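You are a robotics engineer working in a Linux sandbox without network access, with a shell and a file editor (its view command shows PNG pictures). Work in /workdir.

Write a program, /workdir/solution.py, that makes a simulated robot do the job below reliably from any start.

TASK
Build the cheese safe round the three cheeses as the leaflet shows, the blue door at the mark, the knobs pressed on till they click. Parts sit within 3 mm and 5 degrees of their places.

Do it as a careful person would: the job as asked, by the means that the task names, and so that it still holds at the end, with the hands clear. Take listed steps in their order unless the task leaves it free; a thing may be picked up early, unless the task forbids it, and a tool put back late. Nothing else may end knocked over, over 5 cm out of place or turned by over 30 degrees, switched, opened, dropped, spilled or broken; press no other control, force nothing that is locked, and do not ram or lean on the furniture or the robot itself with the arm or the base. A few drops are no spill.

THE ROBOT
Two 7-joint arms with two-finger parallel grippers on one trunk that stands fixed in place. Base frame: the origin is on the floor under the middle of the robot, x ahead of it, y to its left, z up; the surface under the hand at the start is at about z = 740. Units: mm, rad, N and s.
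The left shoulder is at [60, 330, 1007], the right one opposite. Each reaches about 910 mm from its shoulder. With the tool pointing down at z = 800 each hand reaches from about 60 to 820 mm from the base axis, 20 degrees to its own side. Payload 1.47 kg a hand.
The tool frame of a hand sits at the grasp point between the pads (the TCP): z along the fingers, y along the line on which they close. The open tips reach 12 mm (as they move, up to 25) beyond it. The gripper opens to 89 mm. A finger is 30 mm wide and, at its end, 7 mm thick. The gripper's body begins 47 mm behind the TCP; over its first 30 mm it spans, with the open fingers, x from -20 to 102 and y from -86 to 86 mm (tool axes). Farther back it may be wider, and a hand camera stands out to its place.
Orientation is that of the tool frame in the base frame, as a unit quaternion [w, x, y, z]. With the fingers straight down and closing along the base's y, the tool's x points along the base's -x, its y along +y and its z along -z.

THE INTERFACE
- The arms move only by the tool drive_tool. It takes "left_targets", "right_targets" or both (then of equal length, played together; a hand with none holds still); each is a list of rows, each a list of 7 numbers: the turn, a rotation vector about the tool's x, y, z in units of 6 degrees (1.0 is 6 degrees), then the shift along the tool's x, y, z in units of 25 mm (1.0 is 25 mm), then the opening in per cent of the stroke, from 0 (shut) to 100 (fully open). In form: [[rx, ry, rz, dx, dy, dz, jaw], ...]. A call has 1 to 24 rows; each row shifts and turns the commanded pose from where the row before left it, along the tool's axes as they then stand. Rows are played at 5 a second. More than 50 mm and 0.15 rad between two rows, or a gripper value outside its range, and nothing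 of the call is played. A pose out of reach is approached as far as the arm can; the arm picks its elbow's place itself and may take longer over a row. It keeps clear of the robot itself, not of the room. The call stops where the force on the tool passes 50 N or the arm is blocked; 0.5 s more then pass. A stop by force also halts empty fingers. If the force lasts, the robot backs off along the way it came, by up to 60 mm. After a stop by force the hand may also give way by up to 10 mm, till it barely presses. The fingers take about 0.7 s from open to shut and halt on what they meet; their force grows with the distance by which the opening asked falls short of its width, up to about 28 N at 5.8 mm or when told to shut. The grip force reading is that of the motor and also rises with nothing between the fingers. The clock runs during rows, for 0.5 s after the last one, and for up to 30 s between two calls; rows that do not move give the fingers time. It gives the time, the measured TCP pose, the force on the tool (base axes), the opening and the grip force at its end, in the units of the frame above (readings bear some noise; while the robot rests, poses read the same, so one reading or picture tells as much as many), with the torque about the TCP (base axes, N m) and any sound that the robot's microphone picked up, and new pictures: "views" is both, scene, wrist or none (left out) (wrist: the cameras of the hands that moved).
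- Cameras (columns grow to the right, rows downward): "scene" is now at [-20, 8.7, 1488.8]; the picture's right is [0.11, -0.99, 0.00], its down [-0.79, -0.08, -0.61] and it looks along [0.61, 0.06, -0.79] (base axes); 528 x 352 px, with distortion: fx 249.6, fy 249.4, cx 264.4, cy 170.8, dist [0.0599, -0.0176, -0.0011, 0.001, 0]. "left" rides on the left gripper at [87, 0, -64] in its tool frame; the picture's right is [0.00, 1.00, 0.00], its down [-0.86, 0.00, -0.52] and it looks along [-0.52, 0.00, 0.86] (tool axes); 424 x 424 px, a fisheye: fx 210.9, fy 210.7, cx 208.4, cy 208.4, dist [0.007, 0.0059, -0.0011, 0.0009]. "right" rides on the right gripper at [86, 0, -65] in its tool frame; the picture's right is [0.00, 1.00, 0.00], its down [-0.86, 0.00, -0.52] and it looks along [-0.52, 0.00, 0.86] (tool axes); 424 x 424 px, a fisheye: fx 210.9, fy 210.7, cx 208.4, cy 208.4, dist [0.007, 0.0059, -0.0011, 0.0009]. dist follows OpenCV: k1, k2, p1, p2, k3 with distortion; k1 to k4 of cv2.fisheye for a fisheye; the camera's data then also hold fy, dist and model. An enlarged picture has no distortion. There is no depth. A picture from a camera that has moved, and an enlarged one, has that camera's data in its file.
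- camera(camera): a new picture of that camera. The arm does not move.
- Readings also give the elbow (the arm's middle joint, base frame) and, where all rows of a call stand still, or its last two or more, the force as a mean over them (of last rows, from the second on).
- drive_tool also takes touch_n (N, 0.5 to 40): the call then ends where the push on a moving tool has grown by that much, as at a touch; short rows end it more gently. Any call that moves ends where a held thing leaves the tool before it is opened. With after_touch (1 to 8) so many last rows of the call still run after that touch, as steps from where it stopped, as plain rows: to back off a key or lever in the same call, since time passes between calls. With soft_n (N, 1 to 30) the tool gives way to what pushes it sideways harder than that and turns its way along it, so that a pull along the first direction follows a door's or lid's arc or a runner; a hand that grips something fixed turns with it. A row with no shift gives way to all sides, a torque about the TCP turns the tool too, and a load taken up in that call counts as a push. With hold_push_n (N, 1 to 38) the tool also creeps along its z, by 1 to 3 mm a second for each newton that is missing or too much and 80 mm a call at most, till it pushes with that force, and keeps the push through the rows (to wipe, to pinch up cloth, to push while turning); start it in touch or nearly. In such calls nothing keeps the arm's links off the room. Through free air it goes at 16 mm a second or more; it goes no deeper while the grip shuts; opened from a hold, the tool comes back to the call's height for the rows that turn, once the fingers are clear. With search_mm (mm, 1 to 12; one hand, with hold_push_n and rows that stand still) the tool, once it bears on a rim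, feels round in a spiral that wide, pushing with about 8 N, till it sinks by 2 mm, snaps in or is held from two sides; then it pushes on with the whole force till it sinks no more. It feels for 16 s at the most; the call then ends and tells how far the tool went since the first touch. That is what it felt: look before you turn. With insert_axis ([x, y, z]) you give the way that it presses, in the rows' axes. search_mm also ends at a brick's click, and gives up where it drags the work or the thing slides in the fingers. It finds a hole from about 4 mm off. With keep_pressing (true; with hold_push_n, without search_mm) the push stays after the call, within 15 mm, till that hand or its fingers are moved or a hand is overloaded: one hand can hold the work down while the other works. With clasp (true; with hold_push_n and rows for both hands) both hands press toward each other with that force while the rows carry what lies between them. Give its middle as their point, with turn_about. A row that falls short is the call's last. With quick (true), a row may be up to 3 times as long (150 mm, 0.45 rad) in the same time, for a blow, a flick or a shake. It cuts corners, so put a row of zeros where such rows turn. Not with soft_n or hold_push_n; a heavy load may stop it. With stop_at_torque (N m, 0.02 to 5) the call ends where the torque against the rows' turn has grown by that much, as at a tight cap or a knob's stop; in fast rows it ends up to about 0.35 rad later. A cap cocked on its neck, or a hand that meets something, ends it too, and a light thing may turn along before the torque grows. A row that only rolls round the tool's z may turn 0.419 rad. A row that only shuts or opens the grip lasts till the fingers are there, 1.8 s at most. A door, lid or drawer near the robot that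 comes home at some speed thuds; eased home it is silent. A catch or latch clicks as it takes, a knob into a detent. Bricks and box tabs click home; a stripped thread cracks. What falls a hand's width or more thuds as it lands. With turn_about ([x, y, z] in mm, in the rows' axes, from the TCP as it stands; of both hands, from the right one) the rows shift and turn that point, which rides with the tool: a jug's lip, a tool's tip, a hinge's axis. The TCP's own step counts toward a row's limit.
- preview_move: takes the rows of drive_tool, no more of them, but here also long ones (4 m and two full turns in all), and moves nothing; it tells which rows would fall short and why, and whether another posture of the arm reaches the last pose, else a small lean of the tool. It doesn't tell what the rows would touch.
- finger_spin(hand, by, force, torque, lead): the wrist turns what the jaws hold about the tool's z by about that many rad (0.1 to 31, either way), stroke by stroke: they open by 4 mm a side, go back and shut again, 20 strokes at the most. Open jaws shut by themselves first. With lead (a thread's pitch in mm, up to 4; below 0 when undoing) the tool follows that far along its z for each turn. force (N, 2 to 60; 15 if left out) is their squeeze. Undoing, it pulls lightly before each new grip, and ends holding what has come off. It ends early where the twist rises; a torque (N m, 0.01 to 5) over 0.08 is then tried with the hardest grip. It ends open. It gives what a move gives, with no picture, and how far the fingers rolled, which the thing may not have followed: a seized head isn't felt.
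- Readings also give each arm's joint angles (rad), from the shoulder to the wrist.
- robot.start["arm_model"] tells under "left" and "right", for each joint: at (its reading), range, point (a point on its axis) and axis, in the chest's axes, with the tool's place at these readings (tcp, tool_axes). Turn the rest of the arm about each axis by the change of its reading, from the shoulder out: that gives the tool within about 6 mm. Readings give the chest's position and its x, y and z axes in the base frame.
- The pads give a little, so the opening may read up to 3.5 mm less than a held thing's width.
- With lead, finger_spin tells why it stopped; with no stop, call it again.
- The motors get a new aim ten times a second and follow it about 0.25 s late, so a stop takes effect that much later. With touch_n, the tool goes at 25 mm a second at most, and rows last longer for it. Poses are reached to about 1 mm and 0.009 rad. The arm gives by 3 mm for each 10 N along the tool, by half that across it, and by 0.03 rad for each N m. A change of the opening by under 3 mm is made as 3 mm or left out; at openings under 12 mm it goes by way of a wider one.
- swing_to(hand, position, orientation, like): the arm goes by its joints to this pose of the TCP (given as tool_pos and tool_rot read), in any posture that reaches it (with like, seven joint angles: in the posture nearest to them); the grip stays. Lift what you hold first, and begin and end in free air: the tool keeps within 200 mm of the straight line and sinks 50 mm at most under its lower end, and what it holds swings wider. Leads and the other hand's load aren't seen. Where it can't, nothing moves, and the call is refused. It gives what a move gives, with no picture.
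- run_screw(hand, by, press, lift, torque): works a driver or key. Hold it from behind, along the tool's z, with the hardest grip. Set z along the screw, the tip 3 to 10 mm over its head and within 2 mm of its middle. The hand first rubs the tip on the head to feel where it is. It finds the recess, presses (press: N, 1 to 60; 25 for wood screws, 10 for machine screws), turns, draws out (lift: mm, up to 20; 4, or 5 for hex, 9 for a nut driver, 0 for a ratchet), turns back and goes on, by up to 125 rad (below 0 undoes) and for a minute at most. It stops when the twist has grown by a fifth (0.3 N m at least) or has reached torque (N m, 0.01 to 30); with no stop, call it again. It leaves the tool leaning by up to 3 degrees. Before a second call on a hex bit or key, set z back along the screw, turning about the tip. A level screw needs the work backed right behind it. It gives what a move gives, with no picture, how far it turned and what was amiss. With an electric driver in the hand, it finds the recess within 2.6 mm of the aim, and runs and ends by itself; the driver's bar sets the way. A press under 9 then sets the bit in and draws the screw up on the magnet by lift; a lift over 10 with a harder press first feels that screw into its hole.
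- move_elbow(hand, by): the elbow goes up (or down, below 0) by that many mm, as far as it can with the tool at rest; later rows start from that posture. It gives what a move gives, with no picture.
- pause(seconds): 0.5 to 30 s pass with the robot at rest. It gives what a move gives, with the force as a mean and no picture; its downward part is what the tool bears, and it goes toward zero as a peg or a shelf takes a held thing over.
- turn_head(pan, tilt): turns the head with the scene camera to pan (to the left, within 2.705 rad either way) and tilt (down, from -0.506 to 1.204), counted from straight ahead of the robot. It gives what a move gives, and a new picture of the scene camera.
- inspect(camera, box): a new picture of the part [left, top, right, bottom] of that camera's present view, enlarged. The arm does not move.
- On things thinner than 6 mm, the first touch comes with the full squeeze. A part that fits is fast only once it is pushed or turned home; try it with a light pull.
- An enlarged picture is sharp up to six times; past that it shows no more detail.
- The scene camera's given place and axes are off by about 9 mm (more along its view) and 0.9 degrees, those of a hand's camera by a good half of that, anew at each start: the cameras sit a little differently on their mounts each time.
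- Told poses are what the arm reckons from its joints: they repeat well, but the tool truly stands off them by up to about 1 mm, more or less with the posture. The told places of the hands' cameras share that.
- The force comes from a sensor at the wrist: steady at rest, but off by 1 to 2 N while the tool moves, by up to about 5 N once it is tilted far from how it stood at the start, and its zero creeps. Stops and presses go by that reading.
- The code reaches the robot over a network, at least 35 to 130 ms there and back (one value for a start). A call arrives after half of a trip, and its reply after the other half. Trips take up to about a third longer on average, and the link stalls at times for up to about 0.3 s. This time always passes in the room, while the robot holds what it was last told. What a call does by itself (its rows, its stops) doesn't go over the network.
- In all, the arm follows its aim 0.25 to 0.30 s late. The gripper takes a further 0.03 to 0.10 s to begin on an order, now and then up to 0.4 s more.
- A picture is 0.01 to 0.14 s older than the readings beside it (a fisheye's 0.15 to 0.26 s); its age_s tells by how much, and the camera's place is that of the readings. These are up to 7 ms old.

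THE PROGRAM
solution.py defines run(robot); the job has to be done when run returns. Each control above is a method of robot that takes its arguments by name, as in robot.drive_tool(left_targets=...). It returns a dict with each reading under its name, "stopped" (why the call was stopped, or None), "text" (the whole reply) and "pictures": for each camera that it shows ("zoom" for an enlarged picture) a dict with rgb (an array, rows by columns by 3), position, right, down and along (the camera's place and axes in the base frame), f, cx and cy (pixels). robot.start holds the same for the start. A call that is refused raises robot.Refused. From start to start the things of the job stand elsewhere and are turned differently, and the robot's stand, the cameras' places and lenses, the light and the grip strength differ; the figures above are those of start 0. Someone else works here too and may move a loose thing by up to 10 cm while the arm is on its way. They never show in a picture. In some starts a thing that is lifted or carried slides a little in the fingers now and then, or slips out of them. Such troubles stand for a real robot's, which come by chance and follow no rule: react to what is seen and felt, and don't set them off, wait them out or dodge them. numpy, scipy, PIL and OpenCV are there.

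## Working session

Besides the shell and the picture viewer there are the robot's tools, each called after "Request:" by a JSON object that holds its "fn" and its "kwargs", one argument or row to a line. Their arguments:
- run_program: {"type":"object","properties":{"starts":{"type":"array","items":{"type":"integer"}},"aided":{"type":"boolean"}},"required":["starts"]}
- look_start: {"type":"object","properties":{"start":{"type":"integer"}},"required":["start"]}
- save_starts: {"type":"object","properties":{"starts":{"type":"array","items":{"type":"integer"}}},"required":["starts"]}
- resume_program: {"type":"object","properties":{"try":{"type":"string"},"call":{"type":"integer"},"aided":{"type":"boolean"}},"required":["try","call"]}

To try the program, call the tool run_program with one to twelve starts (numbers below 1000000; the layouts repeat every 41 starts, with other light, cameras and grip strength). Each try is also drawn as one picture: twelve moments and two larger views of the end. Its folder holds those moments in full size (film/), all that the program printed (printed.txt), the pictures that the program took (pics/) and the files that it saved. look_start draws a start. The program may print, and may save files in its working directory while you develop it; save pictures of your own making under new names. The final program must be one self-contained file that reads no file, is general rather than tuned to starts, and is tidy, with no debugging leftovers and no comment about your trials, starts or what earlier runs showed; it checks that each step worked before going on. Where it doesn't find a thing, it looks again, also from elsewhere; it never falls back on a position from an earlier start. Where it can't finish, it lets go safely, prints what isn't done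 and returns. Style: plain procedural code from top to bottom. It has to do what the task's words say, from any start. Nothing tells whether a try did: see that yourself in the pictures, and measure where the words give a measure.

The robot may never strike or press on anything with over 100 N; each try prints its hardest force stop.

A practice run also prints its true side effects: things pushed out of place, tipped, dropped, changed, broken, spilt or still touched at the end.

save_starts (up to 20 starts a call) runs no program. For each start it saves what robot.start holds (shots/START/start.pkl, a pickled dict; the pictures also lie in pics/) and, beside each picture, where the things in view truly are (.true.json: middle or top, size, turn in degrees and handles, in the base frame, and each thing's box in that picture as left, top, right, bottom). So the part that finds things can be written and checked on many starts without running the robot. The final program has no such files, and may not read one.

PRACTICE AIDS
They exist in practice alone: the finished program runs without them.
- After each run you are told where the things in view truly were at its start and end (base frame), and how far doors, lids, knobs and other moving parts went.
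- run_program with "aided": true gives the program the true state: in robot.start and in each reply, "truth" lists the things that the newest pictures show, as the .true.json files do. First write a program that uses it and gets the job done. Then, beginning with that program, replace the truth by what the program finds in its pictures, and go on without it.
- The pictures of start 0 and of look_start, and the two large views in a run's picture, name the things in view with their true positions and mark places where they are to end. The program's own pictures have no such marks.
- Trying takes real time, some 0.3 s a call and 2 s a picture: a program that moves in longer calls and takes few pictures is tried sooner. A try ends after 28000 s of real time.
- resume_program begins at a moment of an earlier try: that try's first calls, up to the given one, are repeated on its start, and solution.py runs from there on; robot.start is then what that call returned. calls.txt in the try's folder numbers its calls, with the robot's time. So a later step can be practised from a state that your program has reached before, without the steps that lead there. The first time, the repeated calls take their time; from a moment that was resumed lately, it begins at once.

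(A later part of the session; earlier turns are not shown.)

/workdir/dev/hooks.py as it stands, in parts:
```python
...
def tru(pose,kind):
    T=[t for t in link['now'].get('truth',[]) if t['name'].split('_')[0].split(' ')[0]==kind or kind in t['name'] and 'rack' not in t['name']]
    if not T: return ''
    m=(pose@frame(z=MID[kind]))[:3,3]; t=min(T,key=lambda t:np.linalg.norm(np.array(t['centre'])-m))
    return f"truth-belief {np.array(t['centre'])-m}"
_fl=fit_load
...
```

View /workdir/dev/m.png

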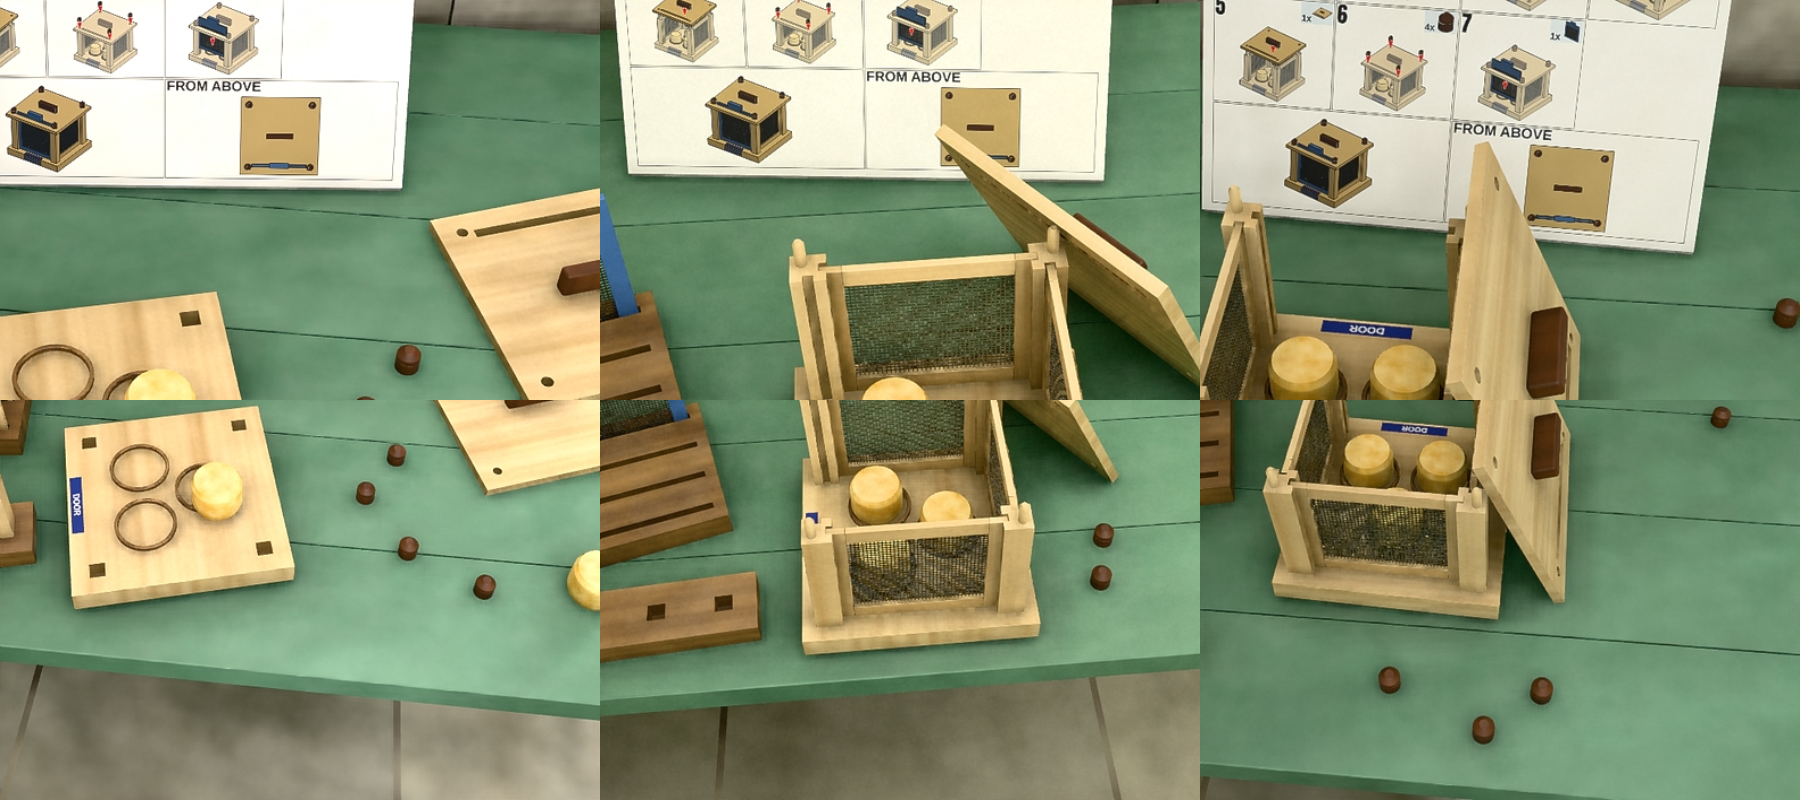

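```bash
cd /workdir
grep -h "head#\|edge#" runs/039_start4[2-9]/printed.txt runs/039_start5*/printed.txt runs/040_*/printed.txt | grep -v "merit 0.[45]" | sed -E 's/ +/ /g; s/\[ /[/g; s/truth-belief//; s/slid//; s/merit//; s/-0\. /0 /g; s/ 0\. / 0 /g' | awk '/head#/{if(h)print h; h=$0; next} /edge#/{if(h){n=split($0,a,"["); print h " | " a[n]; h=""}}' | cut -d' ' -f4- | cut -c1-140
```

```text
panel 1  [-0.95 -0.25 -0.46 0.55 0.07 -0.01]  0.95  [-0.97 -0.45 -0.87] | -0.1 -0.06 -1.06]
panel 2  [2.36 -0.41 0.29 -0.02 -0.02 0.31]  0.97  [-1.41 -0.22 0.31] | -2.06 -0.79 0.2 ]
panel 3  [0.6 0.25 -0.37 -0.61 0.12 0.28]  0.94  [-0.55 -1.46 -0.87] | 0.18 -0.81 0.21]
door  [-0.72 -0.65 -4.33 -0.53 -0.34 0.08]  0.94  [1.06 0.46 -4.63]
door  [1.39 -0.6 0.74 0.05 3.14 -0.19]  0.89  [-0.58 -0.99 -2.14]
panel 1  [-0.68 0.22 0.11 0.45 -0.06 -0.44]  0.98  [0.18 0.9 -0.29] | -0.03 0.81 -0.39]
panel 2  [0.09 0.12 0.5 0.13 0.31 -0.54]  0.98  [-0.6 0.35 0.59] | -0.33 0.44 1. ]
panel 3  [1.29 0.19 -0.73 0.08 0.25 -0.39]  0.81  [0.09 0.3 0.12] | -0.41 0.3 -0.09]
door  [-0.88 0.66 -1.32 0.06 0.06 -0.28]  0.99  [0.39 0.51 -1.56]
panel 1  [1.01 -0.17 -0.34 -0.16 0.15 -0.01]  0.97  [-0.12 0.3 -0.74] | 0.69 -0.68 -0.14]
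panel 2  [-0.33 -0.7 0.64 -0.24 0.35 -0.37]  0.93  [-0.42 -0.31 0.83] | -0.31 -0.5 0.34]
panel 3  [-0.65 -0.34 0.41 -0.76 0.04 -0.38]  0.97  [-0.91 0.51 0.45] | 0.56 -0.01 0.49]
door  [0.48 -0.61 -1.57 -0.59 0.1 -0.19]  0.61  [0.04 -0.17 -1.48]
panel 1  [0.73 -0.1 -0.11 0.36 0.27 -0.04]  0.83  [-0.68 0.03 -0.42] | -1.01 0.35 -0.32]
panel 2  [0.14 0.64 -0.67 0.05 0.22 0.4 ]  0.96  [0.02 -0.04 -0.37]
panel 3  [-0.24 0.6 -1.67 0.18 0.49 0.14]  0.95  [0.48 0.65 -0.94] | -0.14 0.56 -0.87]
door  [1.01 -0.74 -0.79 -0.02 -0.13 0.02]  0.98  [-0.02 0.21 -0.46]
panel 1  [1.02 -0.64 -0.94 -0.45 0.11 -0.19]  0.96  [-0.1 -0.19 -1.36] | -0.53 0.65 -0.28]
panel 2  [0.79 -0.4 -1.24 -0.06 0.05 0.08]  0.95  [0.13 -0.82 -1.04] | 0.82 0.36 0 ]
panel 3  [-1.36 -0.85 0.11 0.3 0.13 0.05]  0.93  [-1.04 -0.72 0.15] | 0.08 -0.34 -0.31]
door  [0.12 -0.32 -0.48 0.32 0.03 0.45]  0.76  [-0.93 -0.35 -0.8 ]
panel 1  [-1.11 0.26 -0.05 -0.31 -0.05 0.18]  0.65  [-0.51 1.82 -0.41] | -0.12 1.2 0.2 ]
panel 1  [0.35 0.73 6.63 -0.51 0.43 0.16]  0.92  [-1.12 1.59 0.46] | 0.24 1.95 0.75]
panel 2  [-1.77 0.38 2.37 -0.59 0.28 0.4 ]  0.97  [0.17 1.72 -0.75] | 0.91 -0.4 -4.83]
panel 3  [1.52 0.5 0.1 0.75 0.11 0.1 ]  0.95  [-0.33 1.23 0.36] | 0.17 1.6 0.3 ]
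panel 1  [0.25 -0.6 0.18 0.33 0.29 0.26]  0.97  [0.14 -0.7 0.19] | 0.68 -0.09 0.19]
panel 2  [1.5 -0.67 17. -0.26 -0.06 0.16]  0.91  [0.57 -0.03 -0.69] | 0.61 0.12 -7.7 ]
panel 2  [-0.63 -1.15 5.02 -0.11 0.38 -0.12]  0.85  [1.54 -0.81 -1.71] | 1.38 -0.16 -2. ]
panel 3  [-0.83 0.07 0.23 0.43 0.04 -0.24]  0.97  [0.08 -0.07 -0.35] | 0.72 -0.49 -0.07]
panel 1  [-0.83 0.64 0.69 0.56 -0.01 -0.42]  0.94  [-0.2 -0.25 0.48] | -0.22 0.17 0.48]
panel 2  [-0.25 0.18 0.35 0.13 0.31 0.11]  0.97  [0.17 0.08 0.74] | -0.42 0.43 0.05]
panel 3  [0.83 -1.23 2.96 0.28 0.15 -0.02]  0.90  [-2.09 -1.22 3.62] | -1.17 0.84 2.92]
panel 3  [-6.01 -0.1 6.09 0.62 -14.73 -0.07]  0.63  [-22.1 8.51 8.27] | -26.35 1.39 4.9 ]
panel 1  [2.75 -0.03 0.98 0.02 0.17 0.08]  0.95  [-1.7 0.87 1.46] | -1.3 -0.87 0.7 ]
panel 2  [2.48 -0.18 0.97 0.08 0.1 -0.18]  0.97  [-1.43 0.9 0.86] | -1.76 -1.47 0.68]
panel 3  [2.21 -0.45 0.15 0.57 -0.1 -0.19]  0.96  [-0.37 0.49 0.62] | 0.43 0.61 0.49]
panel 2  [-0.8 0.86 1.09 0.09 0.02 -0.03]  0.96  [-0.57 0.26 1.2 ] | -0.95 0.01 1.29]
panel 3  [0.25 -0.64 0.86 -0.5 0.15 0.16]  0.97  [-0.47 -0.17 1.08] | -0.22 0.33 0.8 ]
panel 1  [-1.77 0.33 0.41 0.56 0.16 -0.46]  0.98  [-0.26 -2.16 0.5 ] | 0.44 -0.74 0.09]
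panel 2  [0.91 -0.6 0.03 -0.08 -0.08 0.16]  0.97  [-1.03 -1.72 0.03] | -1.02 0.63 0.43]
panel 3  [-2. 0.19 0.25 0.58 0.03 -0.11]  0.97  [-0.01 -0.94 -0.27] | -0.02 -1.32 0.57]
door  [-1.92 -2.58 0.08 -0.5 0.16 -0.63]  0.96  [-1.01 -1.73 -0.03]
panel 1  [-0.39 0.69 0.64 0.29 -0.18 0.18]  0.97  [0.22 0.29 0.24] | -0.65 0.42 0.24]
panel 2  [-0.06 0.01 2.06 0.29 0.02 -0.38]  0.94  [-1.18 -0.08 1.56] | -0.77 0.72 2.36]
panel 3  [-0.4 1.37 0.41 0.47 -0.19 -0.43]  0.96  [1.27 0.29 -0.02] | -0.11 0.92 0.41]
```

```bash
cd /workdir; wc -l src/*; ls
```

```text
  154 src/a_head.py
  139 src/b_kit.py
  236 src/c_vision.py
  204 src/d_motion.py
  367 src/e_find.py
  210 src/f_plan.py
  375 src/g_steps.py
  133 src/z_run.py
 1818 total
__pycache__
dev
pics
runs
shots
solution.py
src
start0
```

```bash
cd /workdir; cat src/a_head.py src/b_kit.py src/c_vision.py
```

```text
"""Build the cheese safe: base, cheeses, posts, gauze panels, roof, knobs, door.

Lengths are in mm and angles in degrees; poses are 4 x 4 matrices in the base frame of the robot.
"""
import itertools

import cv2
import numpy as np
from scipy.optimize import least_squares
from scipy.spatial.transform import Rotation
from scipy.stats import theilslopes

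TABLE = 740.0
TOP = (240, 930, -660, 630)   # the part of the table that is searched: x and y, from and to
TURNS = np.arange(-180, 180, 4)
SHOULDER = {"left": np.array([60.0, 330.0, 1007.0]), "right": np.array([60.0, -330.0, 1007.0])}
UPPER_ARM, FOREARM, WRIST_OFFSET, HAND_LENGTH = 297.7, 351.2, 76.0, 246.7
STROKE = 88.9
SLIDING_ROOM = 15.0           # kept free under a carried thing, in case it slides in the fingers

link = {}     # the robot, its newest readings and the cameras' lenses
jaw = {}      # commanded opening of each hand
mount = {}    # measured error of each camera's place, as a twist
things = {}   # name -> pose of everything on the table
seat = {}     # name -> the rack or base that a thing stands in
load = {}     # hand -> name of the thing it holds, and its pose in the tool's axes
fallen = set()   # what has slipped out of the fingers and has not been taken up again
fitted = []   # the parts that have been put in and checked


class Trouble(Exception):
    """A step did not work."""


# ---------------------------------------------------------------- geometry

def twist(values):
    """Pose from a shift and a rotation vector."""
    pose = np.eye(4)
    pose[:3, 3] = values[:3]
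    pose[:3, :3] = cv2.Rodrigues(np.radians(np.array(values[3:], float)))[0]
    return pose


def untwist(pose):
    return np.r_[pose[:3, 3], np.degrees(Rotation.from_matrix(pose[:3, :3]).as_rotvec())]


def frame(x=0.0, y=0.0, z=0.0, yaw=0.0):
    return twist([x, y, z, 0, 0, yaw])


def pitch(angle):
    return twist([0, 0, 0, 0, angle, 0])


def inv(pose):
    return np.linalg.inv(pose)


def apply(pose, points):
    return np.asarray(points, float) @ pose[:3, :3].T + pose[:3, 3]


def yaw_of(pose):
    return np.degrees(np.arctan2(pose[..., 1, 0], pose[..., 0, 0]))


def wrap(angle):
    return (angle + 180.0) % 360.0 - 180.0


def raised(pose, height):
    return frame(z=height) @ pose


def upright(pose, z):
    return frame(pose[0, 3], pose[1, 3], z, yaw_of(pose))


def apart(one, other):
    return float(np.linalg.norm(one[:2, 3] - other[:2, 3]))


def between(start, end, share):
    return start @ twist(untwist(inv(start) @ end) * share)


def ramp(value, zero, one):
    return np.clip((value - zero) / (one - zero), 0.0, 1.0)


def grip(x=0.0, y=0.0, z=0.0, yaw=0.0, tilt=0.0):
    """Tool pointing down with its camera on the side `yaw`; a positive tilt lifts the camera."""
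    return frame(x, y, z, yaw) @ pitch(-tilt) @ np.diag([1.0, -1.0, -1.0, 1.0])


def box(x0, x1, y0, y1, z0, z1):
    return np.array([[x0, y0, z0], [x1, y1, z1]], float)


def polygon(corners, z):
    points = [(x, y, z) for x, y in corners]
    return list(zip(points, points[1:] + points[:1]))


def rectangle(x, y, half_x, half_y, z):
    return polygon([(x + half_x * a, y + half_y * b) for a, b in ((-1, -1), (1, -1), (1, 1), (-1, 1))], z)


def prism(corners, z0, z1):
    return polygon(corners, z0) + polygon(corners, z1) + [((x, y, z0), (x, y, z1)) for x, y in corners]


def cuboid(solid):
    (x0, y0, z0), (x1, y1, z1) = solid
    return prism([(x0, y0), (x1, y0), (x1, y1), (x0, y1)], z0, z1)


def hole(edges):
    return [(end, start) for start, end in edges]


def circle(x, y, radius, z, count=16):
    turns = np.arange(count) * 2 * np.pi / count
    return np.c_[x + radius * np.cos(turns), y + radius * np.sin(turns), np.full(count, float(z))]


def hoop(x, y, radius, z, count=16):
    return polygon(circle(x, y, radius, z, count)[:, :2], z)


def lattice(xs, ys, zs):
    return np.array(list(itertools.product(xs, ys, zs)), float)


def skin(solids, gap):
    """Points spread over the faces of boxes."""
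    points = []
    for solid in solids:
        grid = lattice(*[np.linspace(a, b, int(np.ceil((b - a) / gap)) + 1) for a, b in solid.T])
        points.append(grid[((grid == solid[0]) | (grid == solid[1])).any(1)])
    return np.vstack(points)


def distance_to(points, solids):
    """Signed distance of each point from the nearest of the (pose, box) solids."""
    nearest = np.full(np.shape(points)[:-1], 1000.0)
    for pose, solid in solids:
        out = np.abs((points - pose[:3, 3]) @ pose[:3, :3] - solid.mean(0)) - (solid[1] - solid[0]) / 2
        nearest = np.minimum(nearest, np.linalg.norm(np.maximum(out, 0), axis=-1) + np.minimum(out.max(-1), 0))
    return nearest


# ---------------------------------------------------------------- the kit
# Each shape has its origin under its middle (a post: at its shoulder). The door side is -y.

BASE_TOP, POST_TOP, PIN_TOP, TENON = 30.0, 130.0, 151.0, 16.0
HALF_PANEL, PANEL_TOP, DOOR_FRAME, DOOR_TOP, HALF_BLOCK = 72.4, 128.0, 147.0, 166.0, 26.0
ROOF_TOP, HANDLE_TOP, CHEESE_TOP, KNOB_TOP = 10.0, 34.0, 36.0, 21.0
CHEESES, POSTS, PANELS, KNOBS = (["%s %d" % (kind, index + 1) for index in range(count)]
                                 for kind, count in (("cheese", 3), ("post", 4), ("panel", 3), ("knob", 4)))
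RINGS = [(0.0, 31.5), (-36.4, -31.5), (36.4, -31.5)]
CORNERS = [(-80, -80, 0), (80, -80, 90), (80, 80, 180), (-80, 80, -90)]
PIN = (-4.0, -4.0)
POST_OUTLINE = [(-12, -12), (12, -12), (12, -3.6), (7, -3.6), (7, 3.6), (12, 3.6), (12, 12),
                (3.6, 12), (3.6, 7), (-3.6, 7), (-3.6, 12), (-12, 12)]
SLOTS = (-63, -21, 21, 63)
RACKED = {"post rack": {name: frame(x, 0, 24) for name, x in zip(POSTS, (-90, -30, 30, 90))},
          "panel rack": {name: frame(0, y, 6) for name, y in zip(PANELS + ["door"], SLOTS)}}

SOLIDS = {
    "base": [box(-105, 105, -105, 105, 0, BASE_TOP)],
    "cheese": [box(-25, 25, -10, 10, 0, CHEESE_TOP), box(-10, 10, -25, 25, 0, CHEESE_TOP),
               box(-19, 19, -19, 19, 0, CHEESE_TOP)],
    "post": [box(-12, 12, -12, 12, 0, POST_TOP), box(-8, 0, -8, 0, POST_TOP, PIN_TOP), box(-7, 7, -7, 7, -TENON, 0)],
    "panel": [box(-HALF_PANEL, HALF_PANEL, -3, 3, 0, PANEL_TOP)],
    "door": [box(-HALF_PANEL, HALF_PANEL, -3, 3, 0, DOOR_FRAME),
             box(-HALF_BLOCK, HALF_BLOCK, -7, 7, DOOR_FRAME, DOOR_TOP)],
    "roof": [box(-105, 105, -105, 105, 0, ROOF_TOP), box(-35, 35, -7, 7, ROOF_TOP, HANDLE_TOP)],
    "knob": [box(-9, 9, -9, 9, 0, KNOB_TOP)],
    "post rack": [box(-120, 120, -30, 30, 0, 24)],
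    "panel rack": [box(-85.9, 85.9, -79.8, 79.8, 0, 28)],
    "leaflet": [box(-215, 215, 0, 130, 0, 100), box(-215, 215, 20, 130, 100, 200), box(-215, 215, 40, 130, 200, 310)],
}

EDGES = {
    "base": rectangle(0, 0, 105, 105, BASE_TOP) + hole(rectangle(0, -96.3, 34.9, 5.8, BASE_TOP))
    + hole([edge for x, y, _ in CORNERS for edge in rectangle(x, y, 7.4, 7.4, BASE_TOP)]),
    "post": [apply(frame(yaw=turn), edge) for turn in (0, 90, 180, 270)
             for edge in polygon([(12, 3.6), (12, 12), (3.6, 12)], POST_TOP)[:2]],
    "post rack": cuboid(SOLIDS["post rack"][0]),
    "panel rack": cuboid(SOLIDS["panel rack"][0]) + [edge for y in SLOTS for edge in rectangle(0, y, 74, 3.5, 28)],
    "panel": rectangle(0, 0, HALF_PANEL, 3, PANEL_TOP),
    "door": rectangle(0, 0, HALF_PANEL, 3, DOOR_FRAME) + cuboid(SOLIDS["door"][0])[8:],
    "roof": rectangle(0, 0, 105, 105, ROOF_TOP) + rectangle(0, 0, 105, 105, 0) + hole(rectangle(0, -80, 73.6, 4.3, ROOF_TOP))
    + hole([edge for x, y, _ in CORNERS for edge in hoop(1.05 * x, 1.05 * y, 4.6, ROOF_TOP, 12)]),
}

GROOVE = polygon([(12, -3.6), (7, -3.6), (7, 3.6), (12, 3.6)], POST_TOP)[:3]
HELD_EDGES = {"post": prism(POST_OUTLINE, 0, POST_TOP), "panel": cuboid(SOLIDS["panel"][0]),
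              "door": cuboid(SOLIDS["door"][0])}
LIT = ("base", "post", "panel", "roof")
ROUND = {"cheese": [(22, 0), (25, 6), (25, 30), (22, 36)],
         "knob": [(4.3, 0), (8.9, 0), (9.4, 0.5), (9.4, 15.7), (4, 21)]}
LEANS = {"cheese": (0, 7, 90), "knob": (0, 90, 135, 180)}   # how they can come to rest; 7 is with one side on a ring

SPAN = np.linspace(-95, 95, 7)
PATCHES = {
    "base": [("wood", 1.0, np.vstack([lattice([-97, 97], SPAN, [BASE_TOP]), lattice([-50, 50], [-97, 97], [BASE_TOP])])),
             ("wood", -0.5, np.vstack([lattice([-125, 125], SPAN, [15]), lattice(SPAN, [-125, 125], [15])])),
             ("blue", 0.6, lattice([-29, -24, 24, 29], [-97], [BASE_TOP])),
             ("dark", 0.6, lattice([-82, -78, 78, 82], [-82, -78, 78, 82], [BASE_TOP])),
             ("dark", 0.4, np.vstack([circle(x, y, 29, BASE_TOP + 3, 8) for x, y in RINGS]))],
    "roof": [("wood", 1.0, np.vstack([lattice(SPAN, [-97, -60, 60, 97], [ROOF_TOP]),
                                      lattice([-97, 97], [-30, 0, 30], [ROOF_TOP])])),
             ("wood", -0.5, np.vstack([lattice([-115, 115], SPAN, [ROOF_TOP]), lattice(SPAN, [-120, 120], [ROOF_TOP])])),
             ("dark", 0.7, lattice([-28, -14, 0, 14, 28], [0], [16, 28])),
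             ("wood", -0.5, lattice(np.linspace(-65, 65, 7), [-80], [ROOF_TOP]))],
    "cheese": [("warm", 0.7, np.vstack([circle(0, 0, 22, 4, 8), circle(0, 0, 22, 33, 8)])),
               ("wood", 0.5, circle(0, 0, 15, 36, 8)), ("yellow", 0.3, circle(0, 0, 20, 8, 8)),
               ("warm", -1.8, circle(0, 0, 46, 18))],
    "knob": [("dark", 1.0, np.vstack([circle(0, 0, 6, 3, 6), circle(0, 0, 6, 16, 6)])),
             ("dark", -1.5, circle(0, 0, 23, 10)), ("covered", -0.5, circle(0, 0, 23, 10))],
    "post": [("wood", 1.0, lattice([-7, 7], [-7, 7], [30, 80, 128]))],
    "panel": [("wood", 1.0, np.vstack([lattice(np.linspace(-68, 68, 7), [0], [124]), lattice([-67, 67], [0], [60, 90])]))],
    "door": [("blue", 1.0, np.vstack([lattice(np.linspace(-68, 68, 7), [0], [140]), lattice([-18, 0, 18], [0], [160])]))],
    "post rack": [("dark", 1.0, lattice(np.linspace(-116, 116, 9), [-27, 27], [2, 24])),
                  ("dark", -0.5, np.vstack([lattice([-60, 0, 60], [-38, 38], [0, 24]), lattice([-128, 128], [0], [0, 24])]))],
    "panel rack": [("dark", 1.0, skin([box(-82, 82, -75, 75, 28, 28)], 42)),
                   ("dark", -0.5, lattice([-102, 102], [-60, 0, 60], [12]))],
    "leaflet": [("white", 1.0, lattice(np.linspace(-200, 200, 11), [8], [12])),
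                ("white", 0.5, lattice([-200, 0, 200], [30], [100])),
                ("white", -1.0, np.vstack([lattice(np.linspace(-200, 200, 9), [-12], [0]),
                                           lattice([-222, 222], [8], [12])]))],
}
ON_WOOD = {"cheese": [("yellow", 1.0, np.vstack([circle(0, 0, 18, 6, 8), circle(0, 0, 18, 18, 8)])),
                      ("yellow", -1.0, circle(0, 0, 46, 18))],
           "knob": PATCHES["knob"][:2]}
LEAST_SCORE = {"base": 0.55, "roof": 0.6, "post rack": 0.5, "panel rack": 0.45, "leaflet": 0.5, "cheese": 0.66, "knob": 0.5}
LARGE = ["base", "roof", "post rack", "panel rack", "leaflet"]


def kind_of(name):
    return name.rstrip(" 0123456789")


def lean_of(pose):
    return np.degrees(np.arccos(np.clip(pose[2, 2], -1, 1)))


def resting(kind, lean):
    """Pose of a cheese or knob that rests over the origin with its top leant toward +x."""
    pose = pitch(lean) @ frame(z=-ROUND[kind][-1][1] / 2)
    return raised(pose, -apply(pose, [(radius, 0, z) for radius, z in ROUND[kind]])[:, 2].min())


def lying(name):
    return lean_of(things[name]) > 45


def footing(name):
    """The upright pose under the middle of a thing, also if it has toppled."""
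    return things[name] @ inv(resting(kind_of(name), lean_of(things[name]))) if lying(name) else things[name]


def solids_of(names):
    return [(things[name], solid) for name in names for solid in SOLIDS[kind_of(name)]]


def all_but(*names):
    return solids_of([name for name in things if name not in names])


def finger_reach(opening):
    """How far the finger tips stand beyond the tool point."""
    return np.sqrt(55.0 ** 2 - (opening / 2 - 8.6) ** 2) - 30.0


def hand_solids(opening):
    half, tip = opening / 2, finger_reach(opening)
    solids = [box(-30, 30, -53, 53, -150, -49), box(-52, -30, -20, 20, -120, -70), box(-45, 45, -45, 45, -280, -140)]
    for y0, y1, z0, z1, x in ((half, half + 7, tip - 10, tip, 15), (half, half + 11, tip - 46, tip - 10, 15),
                              (half / 2 + 3, half + 22, tip - 56, tip - 46, 14),
                              (half / 2 + 3, half + 38, tip - 64, tip - 56, 10),
                              (half / 2 + 3, 60 + 0.31 * opening, tip - 90, tip - 64, 10)):
        solids += [box(-x, x, y0, y1, z0, z1), box(-x, x, -y1, -y0, z0, z1)]
    return solids


CAMERA_SOLIDS = [box(72, 103, -12, 12, -90, -50), box(30, 75, -6, 6, -125, -80)]


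# ---------------------------------------------------------------- seeing

def picture(raw, camera):
    told = np.eye(4)
    told[:3] = np.array([raw["right"], raw["down"], raw["along"], raw["position"]], float).T
    told[:3, :3] = Rotation.from_matrix(told[:3, :3]).as_matrix()
    hand = camera if camera in SHOULDER else link["at work"]
    hidden_by = [(tool(hand), solid + [[-0.5], [0.5]]) for solid in hand_solids(opening(hand))]
    soft = cv2.GaussianBlur(np.asarray(raw["rgb"], np.float32), (0, 0), 0.7)
    return dict(raw, camera=camera, told=told, soft=soft, hidden_by=hidden_by)


def eye_of(pic):
    return pic["told"] @ twist(mount[pic["camera"]])


def project(lens, eye, points):
    local = apply(inv(eye), points)
    k = lens.get("dist")
    if lens.get("model") == "fisheye":
        radius = np.hypot(local[..., 0], local[..., 1]) + 1e-9
        angle = np.arctan2(radius, local[..., 2])
        flat = local[..., :2] * (angle * np.polyval([k[3], k[2], k[1], k[0], 1], angle ** 2) / radius)[..., None]
    else:
        flat = local[..., :2] / np.maximum(local[..., 2:], 1e-3)
        if k is not None:
            square = np.minimum((flat ** 2).sum(-1, keepdims=True), 3.0)
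            flat = flat * np.polyval([k[4], k[1], k[0], 1], square)
    return flat * [lens["f"], lens.get("fy", lens["f"])] + [lens["cx"] - 0.5, lens["cy"] - 0.5]


def in_picture(pic, pixels, border=2):
    rows, columns = pic["soft"].shape[:2]
    return ((pixels > border) & (pixels < [columns - 1 - border, rows - 1 - border])).all(-1)


def sample(image, pixels):
    pixels = pixels.astype(np.float32)
    return cv2.remap(image, pixels[..., 0], pixels[..., 1], cv2.INTER_LINEAR, borderMode=cv2.BORDER_REPLICATE)


def hidden(points, eye, solids):
    """Which points lie behind one of the solids."""
    result = np.zeros(len(points), bool)
    for pose, solid in solids:
        back = inv(pose)
        start = apply(back, points)
        way = apply(back, eye[:3, 3]) - start + 1e-9
        low, high = (solid[0] + 0.1 - start) / way, (solid[1] - 0.1 - start) / way
        result |= np.maximum(np.minimum(low, high).max(1), 0) < np.minimum(np.maximum(low, high).min(1), 1)
    return result


def colours(pic):
    """Maps from 0 to 1 of the kit's colours, judged against the green of the table."""
    if "colours" not in pic:
        tone = np.log(pic["soft"] + 8.0)
        green = (tone[..., 1] - tone[..., 0] > 0.13) & (tone[..., 1] - tone[..., 2] > 0.1) & (tone[..., 1] > 3.8)
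        if green.mean() > 0.02:
            link["green", pic["camera"]] = np.median(tone[green], 0)
        tone = tone - link.get(("green", pic["camera"]), np.log([98.0, 133.0, 100.0]))
        red, blue, light = tone[..., 0] - tone[..., 1], tone[..., 2] - tone[..., 1], tone[..., 1]
        warm = ramp(red, 0.2, 0.34) * ramp(red - blue, 0.25, 0.4)
        wood = warm * ramp(light, -0.25, -0.05) * ramp(red, 0.8, 0.65)
        green = ramp(red, 0.25, 0.12) * ramp(blue, 0.3, 0.18) * ramp(light, -1.1, -0.8)
        maps = {"green": green, "covered": 1 - green, "warm": warm, "wood": wood, "dark": (warm - wood) * ramp(red, 0.4, 0.55),
                "yellow": warm * ramp(blue, -0.12, -0.22) * ramp(light, -0.5, -0.3) * ramp(red, 0.7, 0.6),
                "blue": ramp(blue - red, 0.25, 0.45) * ramp(blue, 0.25, 0.4),
                "white": ramp(red, 0.12, 0.22) * ramp(blue, 0.08, 0.18) * ramp(light, 0.0, 0.2)}
        pic["colours"] = {name: image.astype(np.float32) for name, image in maps.items()}
    return pic["colours"]


def plan_view(pics, colour, xs, ys, z):
    """One colour as seen on a level plane; later pictures cover earlier ones."""
    points = np.stack(np.meshgrid(xs, ys, [z], indexing="ij"), -1)[:, :, 0]
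    layer = np.zeros(points.shape[:2], np.float32)
    for pic in pics:
        pixels = project(pic, eye_of(pic), points)
        layer = np.where(in_picture(pic, pixels), sample(colours(pic)[colour], pixels), layer)
    return layer


def spot(pics, patches, area, yaws=(0.0,), count=1, gap=3.0, z=TABLE, known=()):
    """The best places (score, pose) within an area for a pattern of coloured patches. A patch with a weight
    below zero counts against a place. Where one of the known solids is seen, the pictures tell nothing."""
    pad = int(max(np.abs(points[:, :2]).sum(1).max() for _, _, points in patches) / gap) + 2
    xs, ys = (np.arange(low - pad * gap, high + (pad + 1) * gap, gap) for low, high in (area[:2], area[2:]))
    rows, columns, grid = len(xs) - 2 * pad, len(ys) - 2 * pad, lattice(xs, ys, [z])
    layers, padded, eye = {}, [(pose, solid + [[-4], [4]]) for pose, solid in known], eye_of(pics[0])
    for colour, against, height in {(colour, weight < 0, up) for colour, weight, points in patches for up in points[:, 2]}:
        layer, rays = plan_view(pics, colour, xs, ys, z + height), grid + [0, 0, height] - eye[:3, 3]
        ends = eye[:3, 3] + rays * (z + 5 - eye[2, 3]) / rays[:, 2:]
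        layer[hidden(ends, eye, padded).reshape(layer.shape)] = 0.0 if against else 0.4
        layers[colour, against, height] = layer
    best, best_yaw = np.full((rows, columns), -9.0), np.zeros((rows, columns))
    for yaw in yaws:
        score = np.zeros((rows, columns), np.float32)
        for colour, weight, points in patches:
            cells = np.rint(apply(frame(yaw=yaw), points)[:, :2] / gap).astype(int) + pad
            for (i, j), height in zip(cells, points[:, 2]):
                score += layers[colour, weight < 0, height][i:i + rows, j:j + columns] * np.float32(weight / len(points))
        score = cv2.GaussianBlur(score, (0, 0), 0.7)
        best_yaw[score > best] = yaw
        best = np.maximum(best, score)
    best /= sum(weight for _, weight, _ in patches if weight > 0)
    size = min(np.linalg.norm(points[:, :2], axis=1).max() for _, _, points in patches)
    found = []
    for _ in range(count):
        i, j = np.unravel_index(best.argmax(), best.shape)
        found.append((float(best[i, j]), frame(xs[i + pad], ys[j + pad], z, best_yaw[i, j])))
        best[np.hypot(*np.ogrid[-i:rows - i, -j:columns - j]) * gap < 1.5 * size + 8] = -9.0
    return found


def outline(pic, kind, pose, edges, others):
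    """Visible points along the edges of a shape, in its own axes, each with its edge's direction."""
    if edges is not None:
        return points_along(pic, pose, edges, others + [(pose, solid) for solid in SOLIDS[kind]])
    rim = np.vstack([circle(0, 0, radius, z, 48) for radius, z in ROUND[kind]])
    rim = rim[cv2.convexHull(project(pic, eye_of(pic), apply(pose, rim)).astype(np.float32), returnPoints=False)[:, 0]]
    level = apply(inv(pose), eye_of(pic)[:3, 3])[2]
    end = [] if 0 < level < ROUND[kind][-1][1] else hoop(0, 0, *ROUND[kind][0 if level <= 0 else -1], 32)
    return points_along(pic, pose, list(zip(rim, np.roll(rim, 1, 0))) + end, others)


def points_along(pic, pose, edges, solids):
    eye, edges = eye_of(pic), np.array(edges, float)
    lengths = np.linalg.norm(edges[:, 1] - edges[:, 0], axis=1)
    counts = np.clip(lengths / 1.2, 1, 10 + lengths / 8).astype(int)
    which = np.repeat(np.arange(len(edges)), counts)
    share = np.concatenate([(np.arange(count) + 1.0) / (count + 1) for count in counts])
    way = (edges[:, 1] - edges[:, 0])[which]
    points = edges[which, 0] + share[:, None] * way
    world = apply(pose, points)
    seen = in_picture(pic, project(pic, eye, world), 4) & ~hidden(world, eye, solids + pic["hidden_by"])
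    return points[seen], (way / lengths[which, None])[seen]


def edge_profiles(pic, pose, points, ways, reach, lit=False):
    """Pixels and normals of edge points, and the contrast at each half pixel along the normals.
    With `lit`, an edge counts in full only if its left side is the lighter one."""
    eye = eye_of(pic)
    pixels = project(pic, eye, apply(pose, points))
    along = project(pic, eye, apply(pose, points + 0.1 * ways)) - pixels
    along /= np.linalg.norm(along, axis=1, keepdims=True) + 1e-12
    normals = along[:, ::-1] * [1, -1]
    line = pixels[:, None] + np.arange(-2 * reach - 1, 2 * reach + 2)[None, :, None] * normals[:, None] / 2
    tone = sum(sample(pic["soft"], line + side * along[:, None]) for side in (-1.5, 0, 1.5)) / 360
    step = tone[:, 2:] - tone[:, :-2]
    return pixels, normals, np.linalg.norm(step, axis=2) * np.where(lit & (step[..., 0] < 0), 0.03, 1.0)


def sensitivity(pic, pose, points, normals):
    """How far each edge point moves across its edge, in pixels, per mm or degree of the shape."""
    eye = eye_of(pic)
    pixels = project(pic, eye, apply(pose, points))
    return np.stack([((project(pic, eye, apply(pose @ twist(step), points)) - pixels) * normals).sum(1) / 0.01
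                     for step in 0.01 * np.eye(6)], 1)


def edge_matches(pic, pose, points, ways, reach, lit):
    """Edge points with the pixel and normal of the edge found next to each."""
    pixels, normals, contrast = edge_profiles(pic, pose, points, ways, reach, lit)
    peak = (contrast[:, 1:-1] >= contrast[:, :-2]) & (contrast[:, 1:-1] > contrast[:, 2:])
    nearness = np.exp(-(np.arange(1 - 2 * reach, 2 * reach) / (1.5 * reach)) ** 2)
    strength = contrast[:, 1:-1] * peak
    index, rows = (np.sqrt(strength) * nearness).argmax(1), np.arange(len(points))
    before, middle, after = (contrast[rows, index + shift] for shift in range(3))
    offset = (index + 1 - 2 * reach + 0.5 * (before - after) / np.minimum(before - 2 * middle + after, -1e-6)) / 2
    good = strength[rows, index] > 0.025
    return points[good], (pixels + offset[:, None] * normals)[good], normals[good]


def fit(pics, kind, pose, span, slack=None, edges=None, others=(), pivot=np.eye(4)):
    """Lay a shape's edges on the pictures. It is searched within `span` (a twist about `pivot`), then eased
    in within `slack`. Gives the pose and the share of its visible edges that was found."""
    lit = edges is None and kind in LIT
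    edges = EDGES.get(kind) if edges is None else edges
    span = np.array(span, float)
    free = np.flatnonzero(span)
    slack = span if slack is None else np.array(slack, float)

    def views(at):
        shapes = [(pic, *outline(pic, kind, at @ inv(pivot), edges, list(others))) for pic in pics]
        return [(pic, apply(inv(pivot), points), ways @ pivot[:3, :3]) for pic, points, ways in shapes if len(points)]

    pose = pose @ pivot
    for scale, steps in ((1.0, 21), (0.2, 11)):
        tries = np.zeros((steps ** len(free), 6))
        tries[:, free] = list(itertools.product(*[np.linspace(-scale, scale, steps) * span[i] for i in free]))
        score, toll = np.zeros(len(tries)), 0.015 * ((tries[:, free] / span[free]) ** 2).sum(1)
        for pic, points, ways in views(pose):
            moves = sensitivity(pic, pose, points, edge_profiles(pic, pose, points, ways, 1)[1])
            far = np.abs(moves) @ span * scale
            reach = int(min(far.max(), 150)) + 3
            contrast = edge_profiles(pic, pose, points, ways, reach, lit)[2]
            width = max(0.7, np.median(far) / (steps - 1))
            contrast = cv2.dilate(contrast / (contrast + 0.1), np.ones((1, 2 * int(width) + 1), np.uint8))
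            contrast = cv2.GaussianBlur(contrast, (0, 0), width, sigmaY=0.01)
            for row, move in zip(contrast, moves):
                score += row[np.clip(np.rint(2 * (tries @ move + reach)).astype(int), 0, len(row) - 1)] - toll
        pose = pose @ twist(tries[score.argmax()])
    start, share = pose, 0.0
    for reach in (4, 3, 2, 2):
        rows, misses, total = [np.zeros((0, 6))], [np.zeros(0)], 0
        for pic, points, ways in views(pose):
            total += len(points)
            points, pixels, normals = edge_matches(pic, pose, points, ways, reach, lit)
            rows.append(sensitivity(pic, pose, points, normals))
            misses.append(((pixels - project(pic, eye_of(pic), apply(pose, points))) * normals).sum(1))
        allowed = np.clip(0.5 * np.linalg.norm(np.vstack(rows)[:, :3], axis=1), 1.0, 2.0)
        rows, misses = np.vstack(rows) * slack, np.concatenate(misses)
        if len(misses) < 12:
            return pose @ inv(pivot), 0.0
        moved, step = untwist(inv(start) @ pose) / np.maximum(slack, 1e-3) * (slack > 0), np.zeros(6)
        for _ in range(6):
            weights = 1 / (1 + ((misses - rows @ step) / (0.2 * reach)) ** 2) ** 2
            step = np.linalg.solve((rows.T * weights) @ rows + np.eye(6), (rows.T * weights) @ misses - moved)
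        pose = pose @ twist(step * slack)
        share = np.count_nonzero(np.abs(misses - rows @ step) < allowed) / total
    return pose @ inv(pivot), share


def turned_by_grooves(pic, pose):
    """A post's pose, turned by quarters so that its grooves lie where the picture shows them.
    A groove on the far side shows less plainly than one that faces the camera."""
    turns, grooved = [pose @ frame(yaw=turn) for turn in (0, 90, 180, 270)], []
    for turn in turns:
        points, ways = points_along(pic, turn, GROOVE, [])
        contrast = edge_profiles(pic, turn, points, ways, 2, True)[2].max(1) if len(points) else np.zeros(1)
        facing = np.cos(np.arctan2(*apply(inv(turn), eye_of(pic)[:3, 3])[1::-1]))
        grooved.append(np.mean(contrast / (contrast + 0.1)) - 0.12 * facing)
    return turns[np.argmax(grooved + np.roll(grooved, -1))]
```

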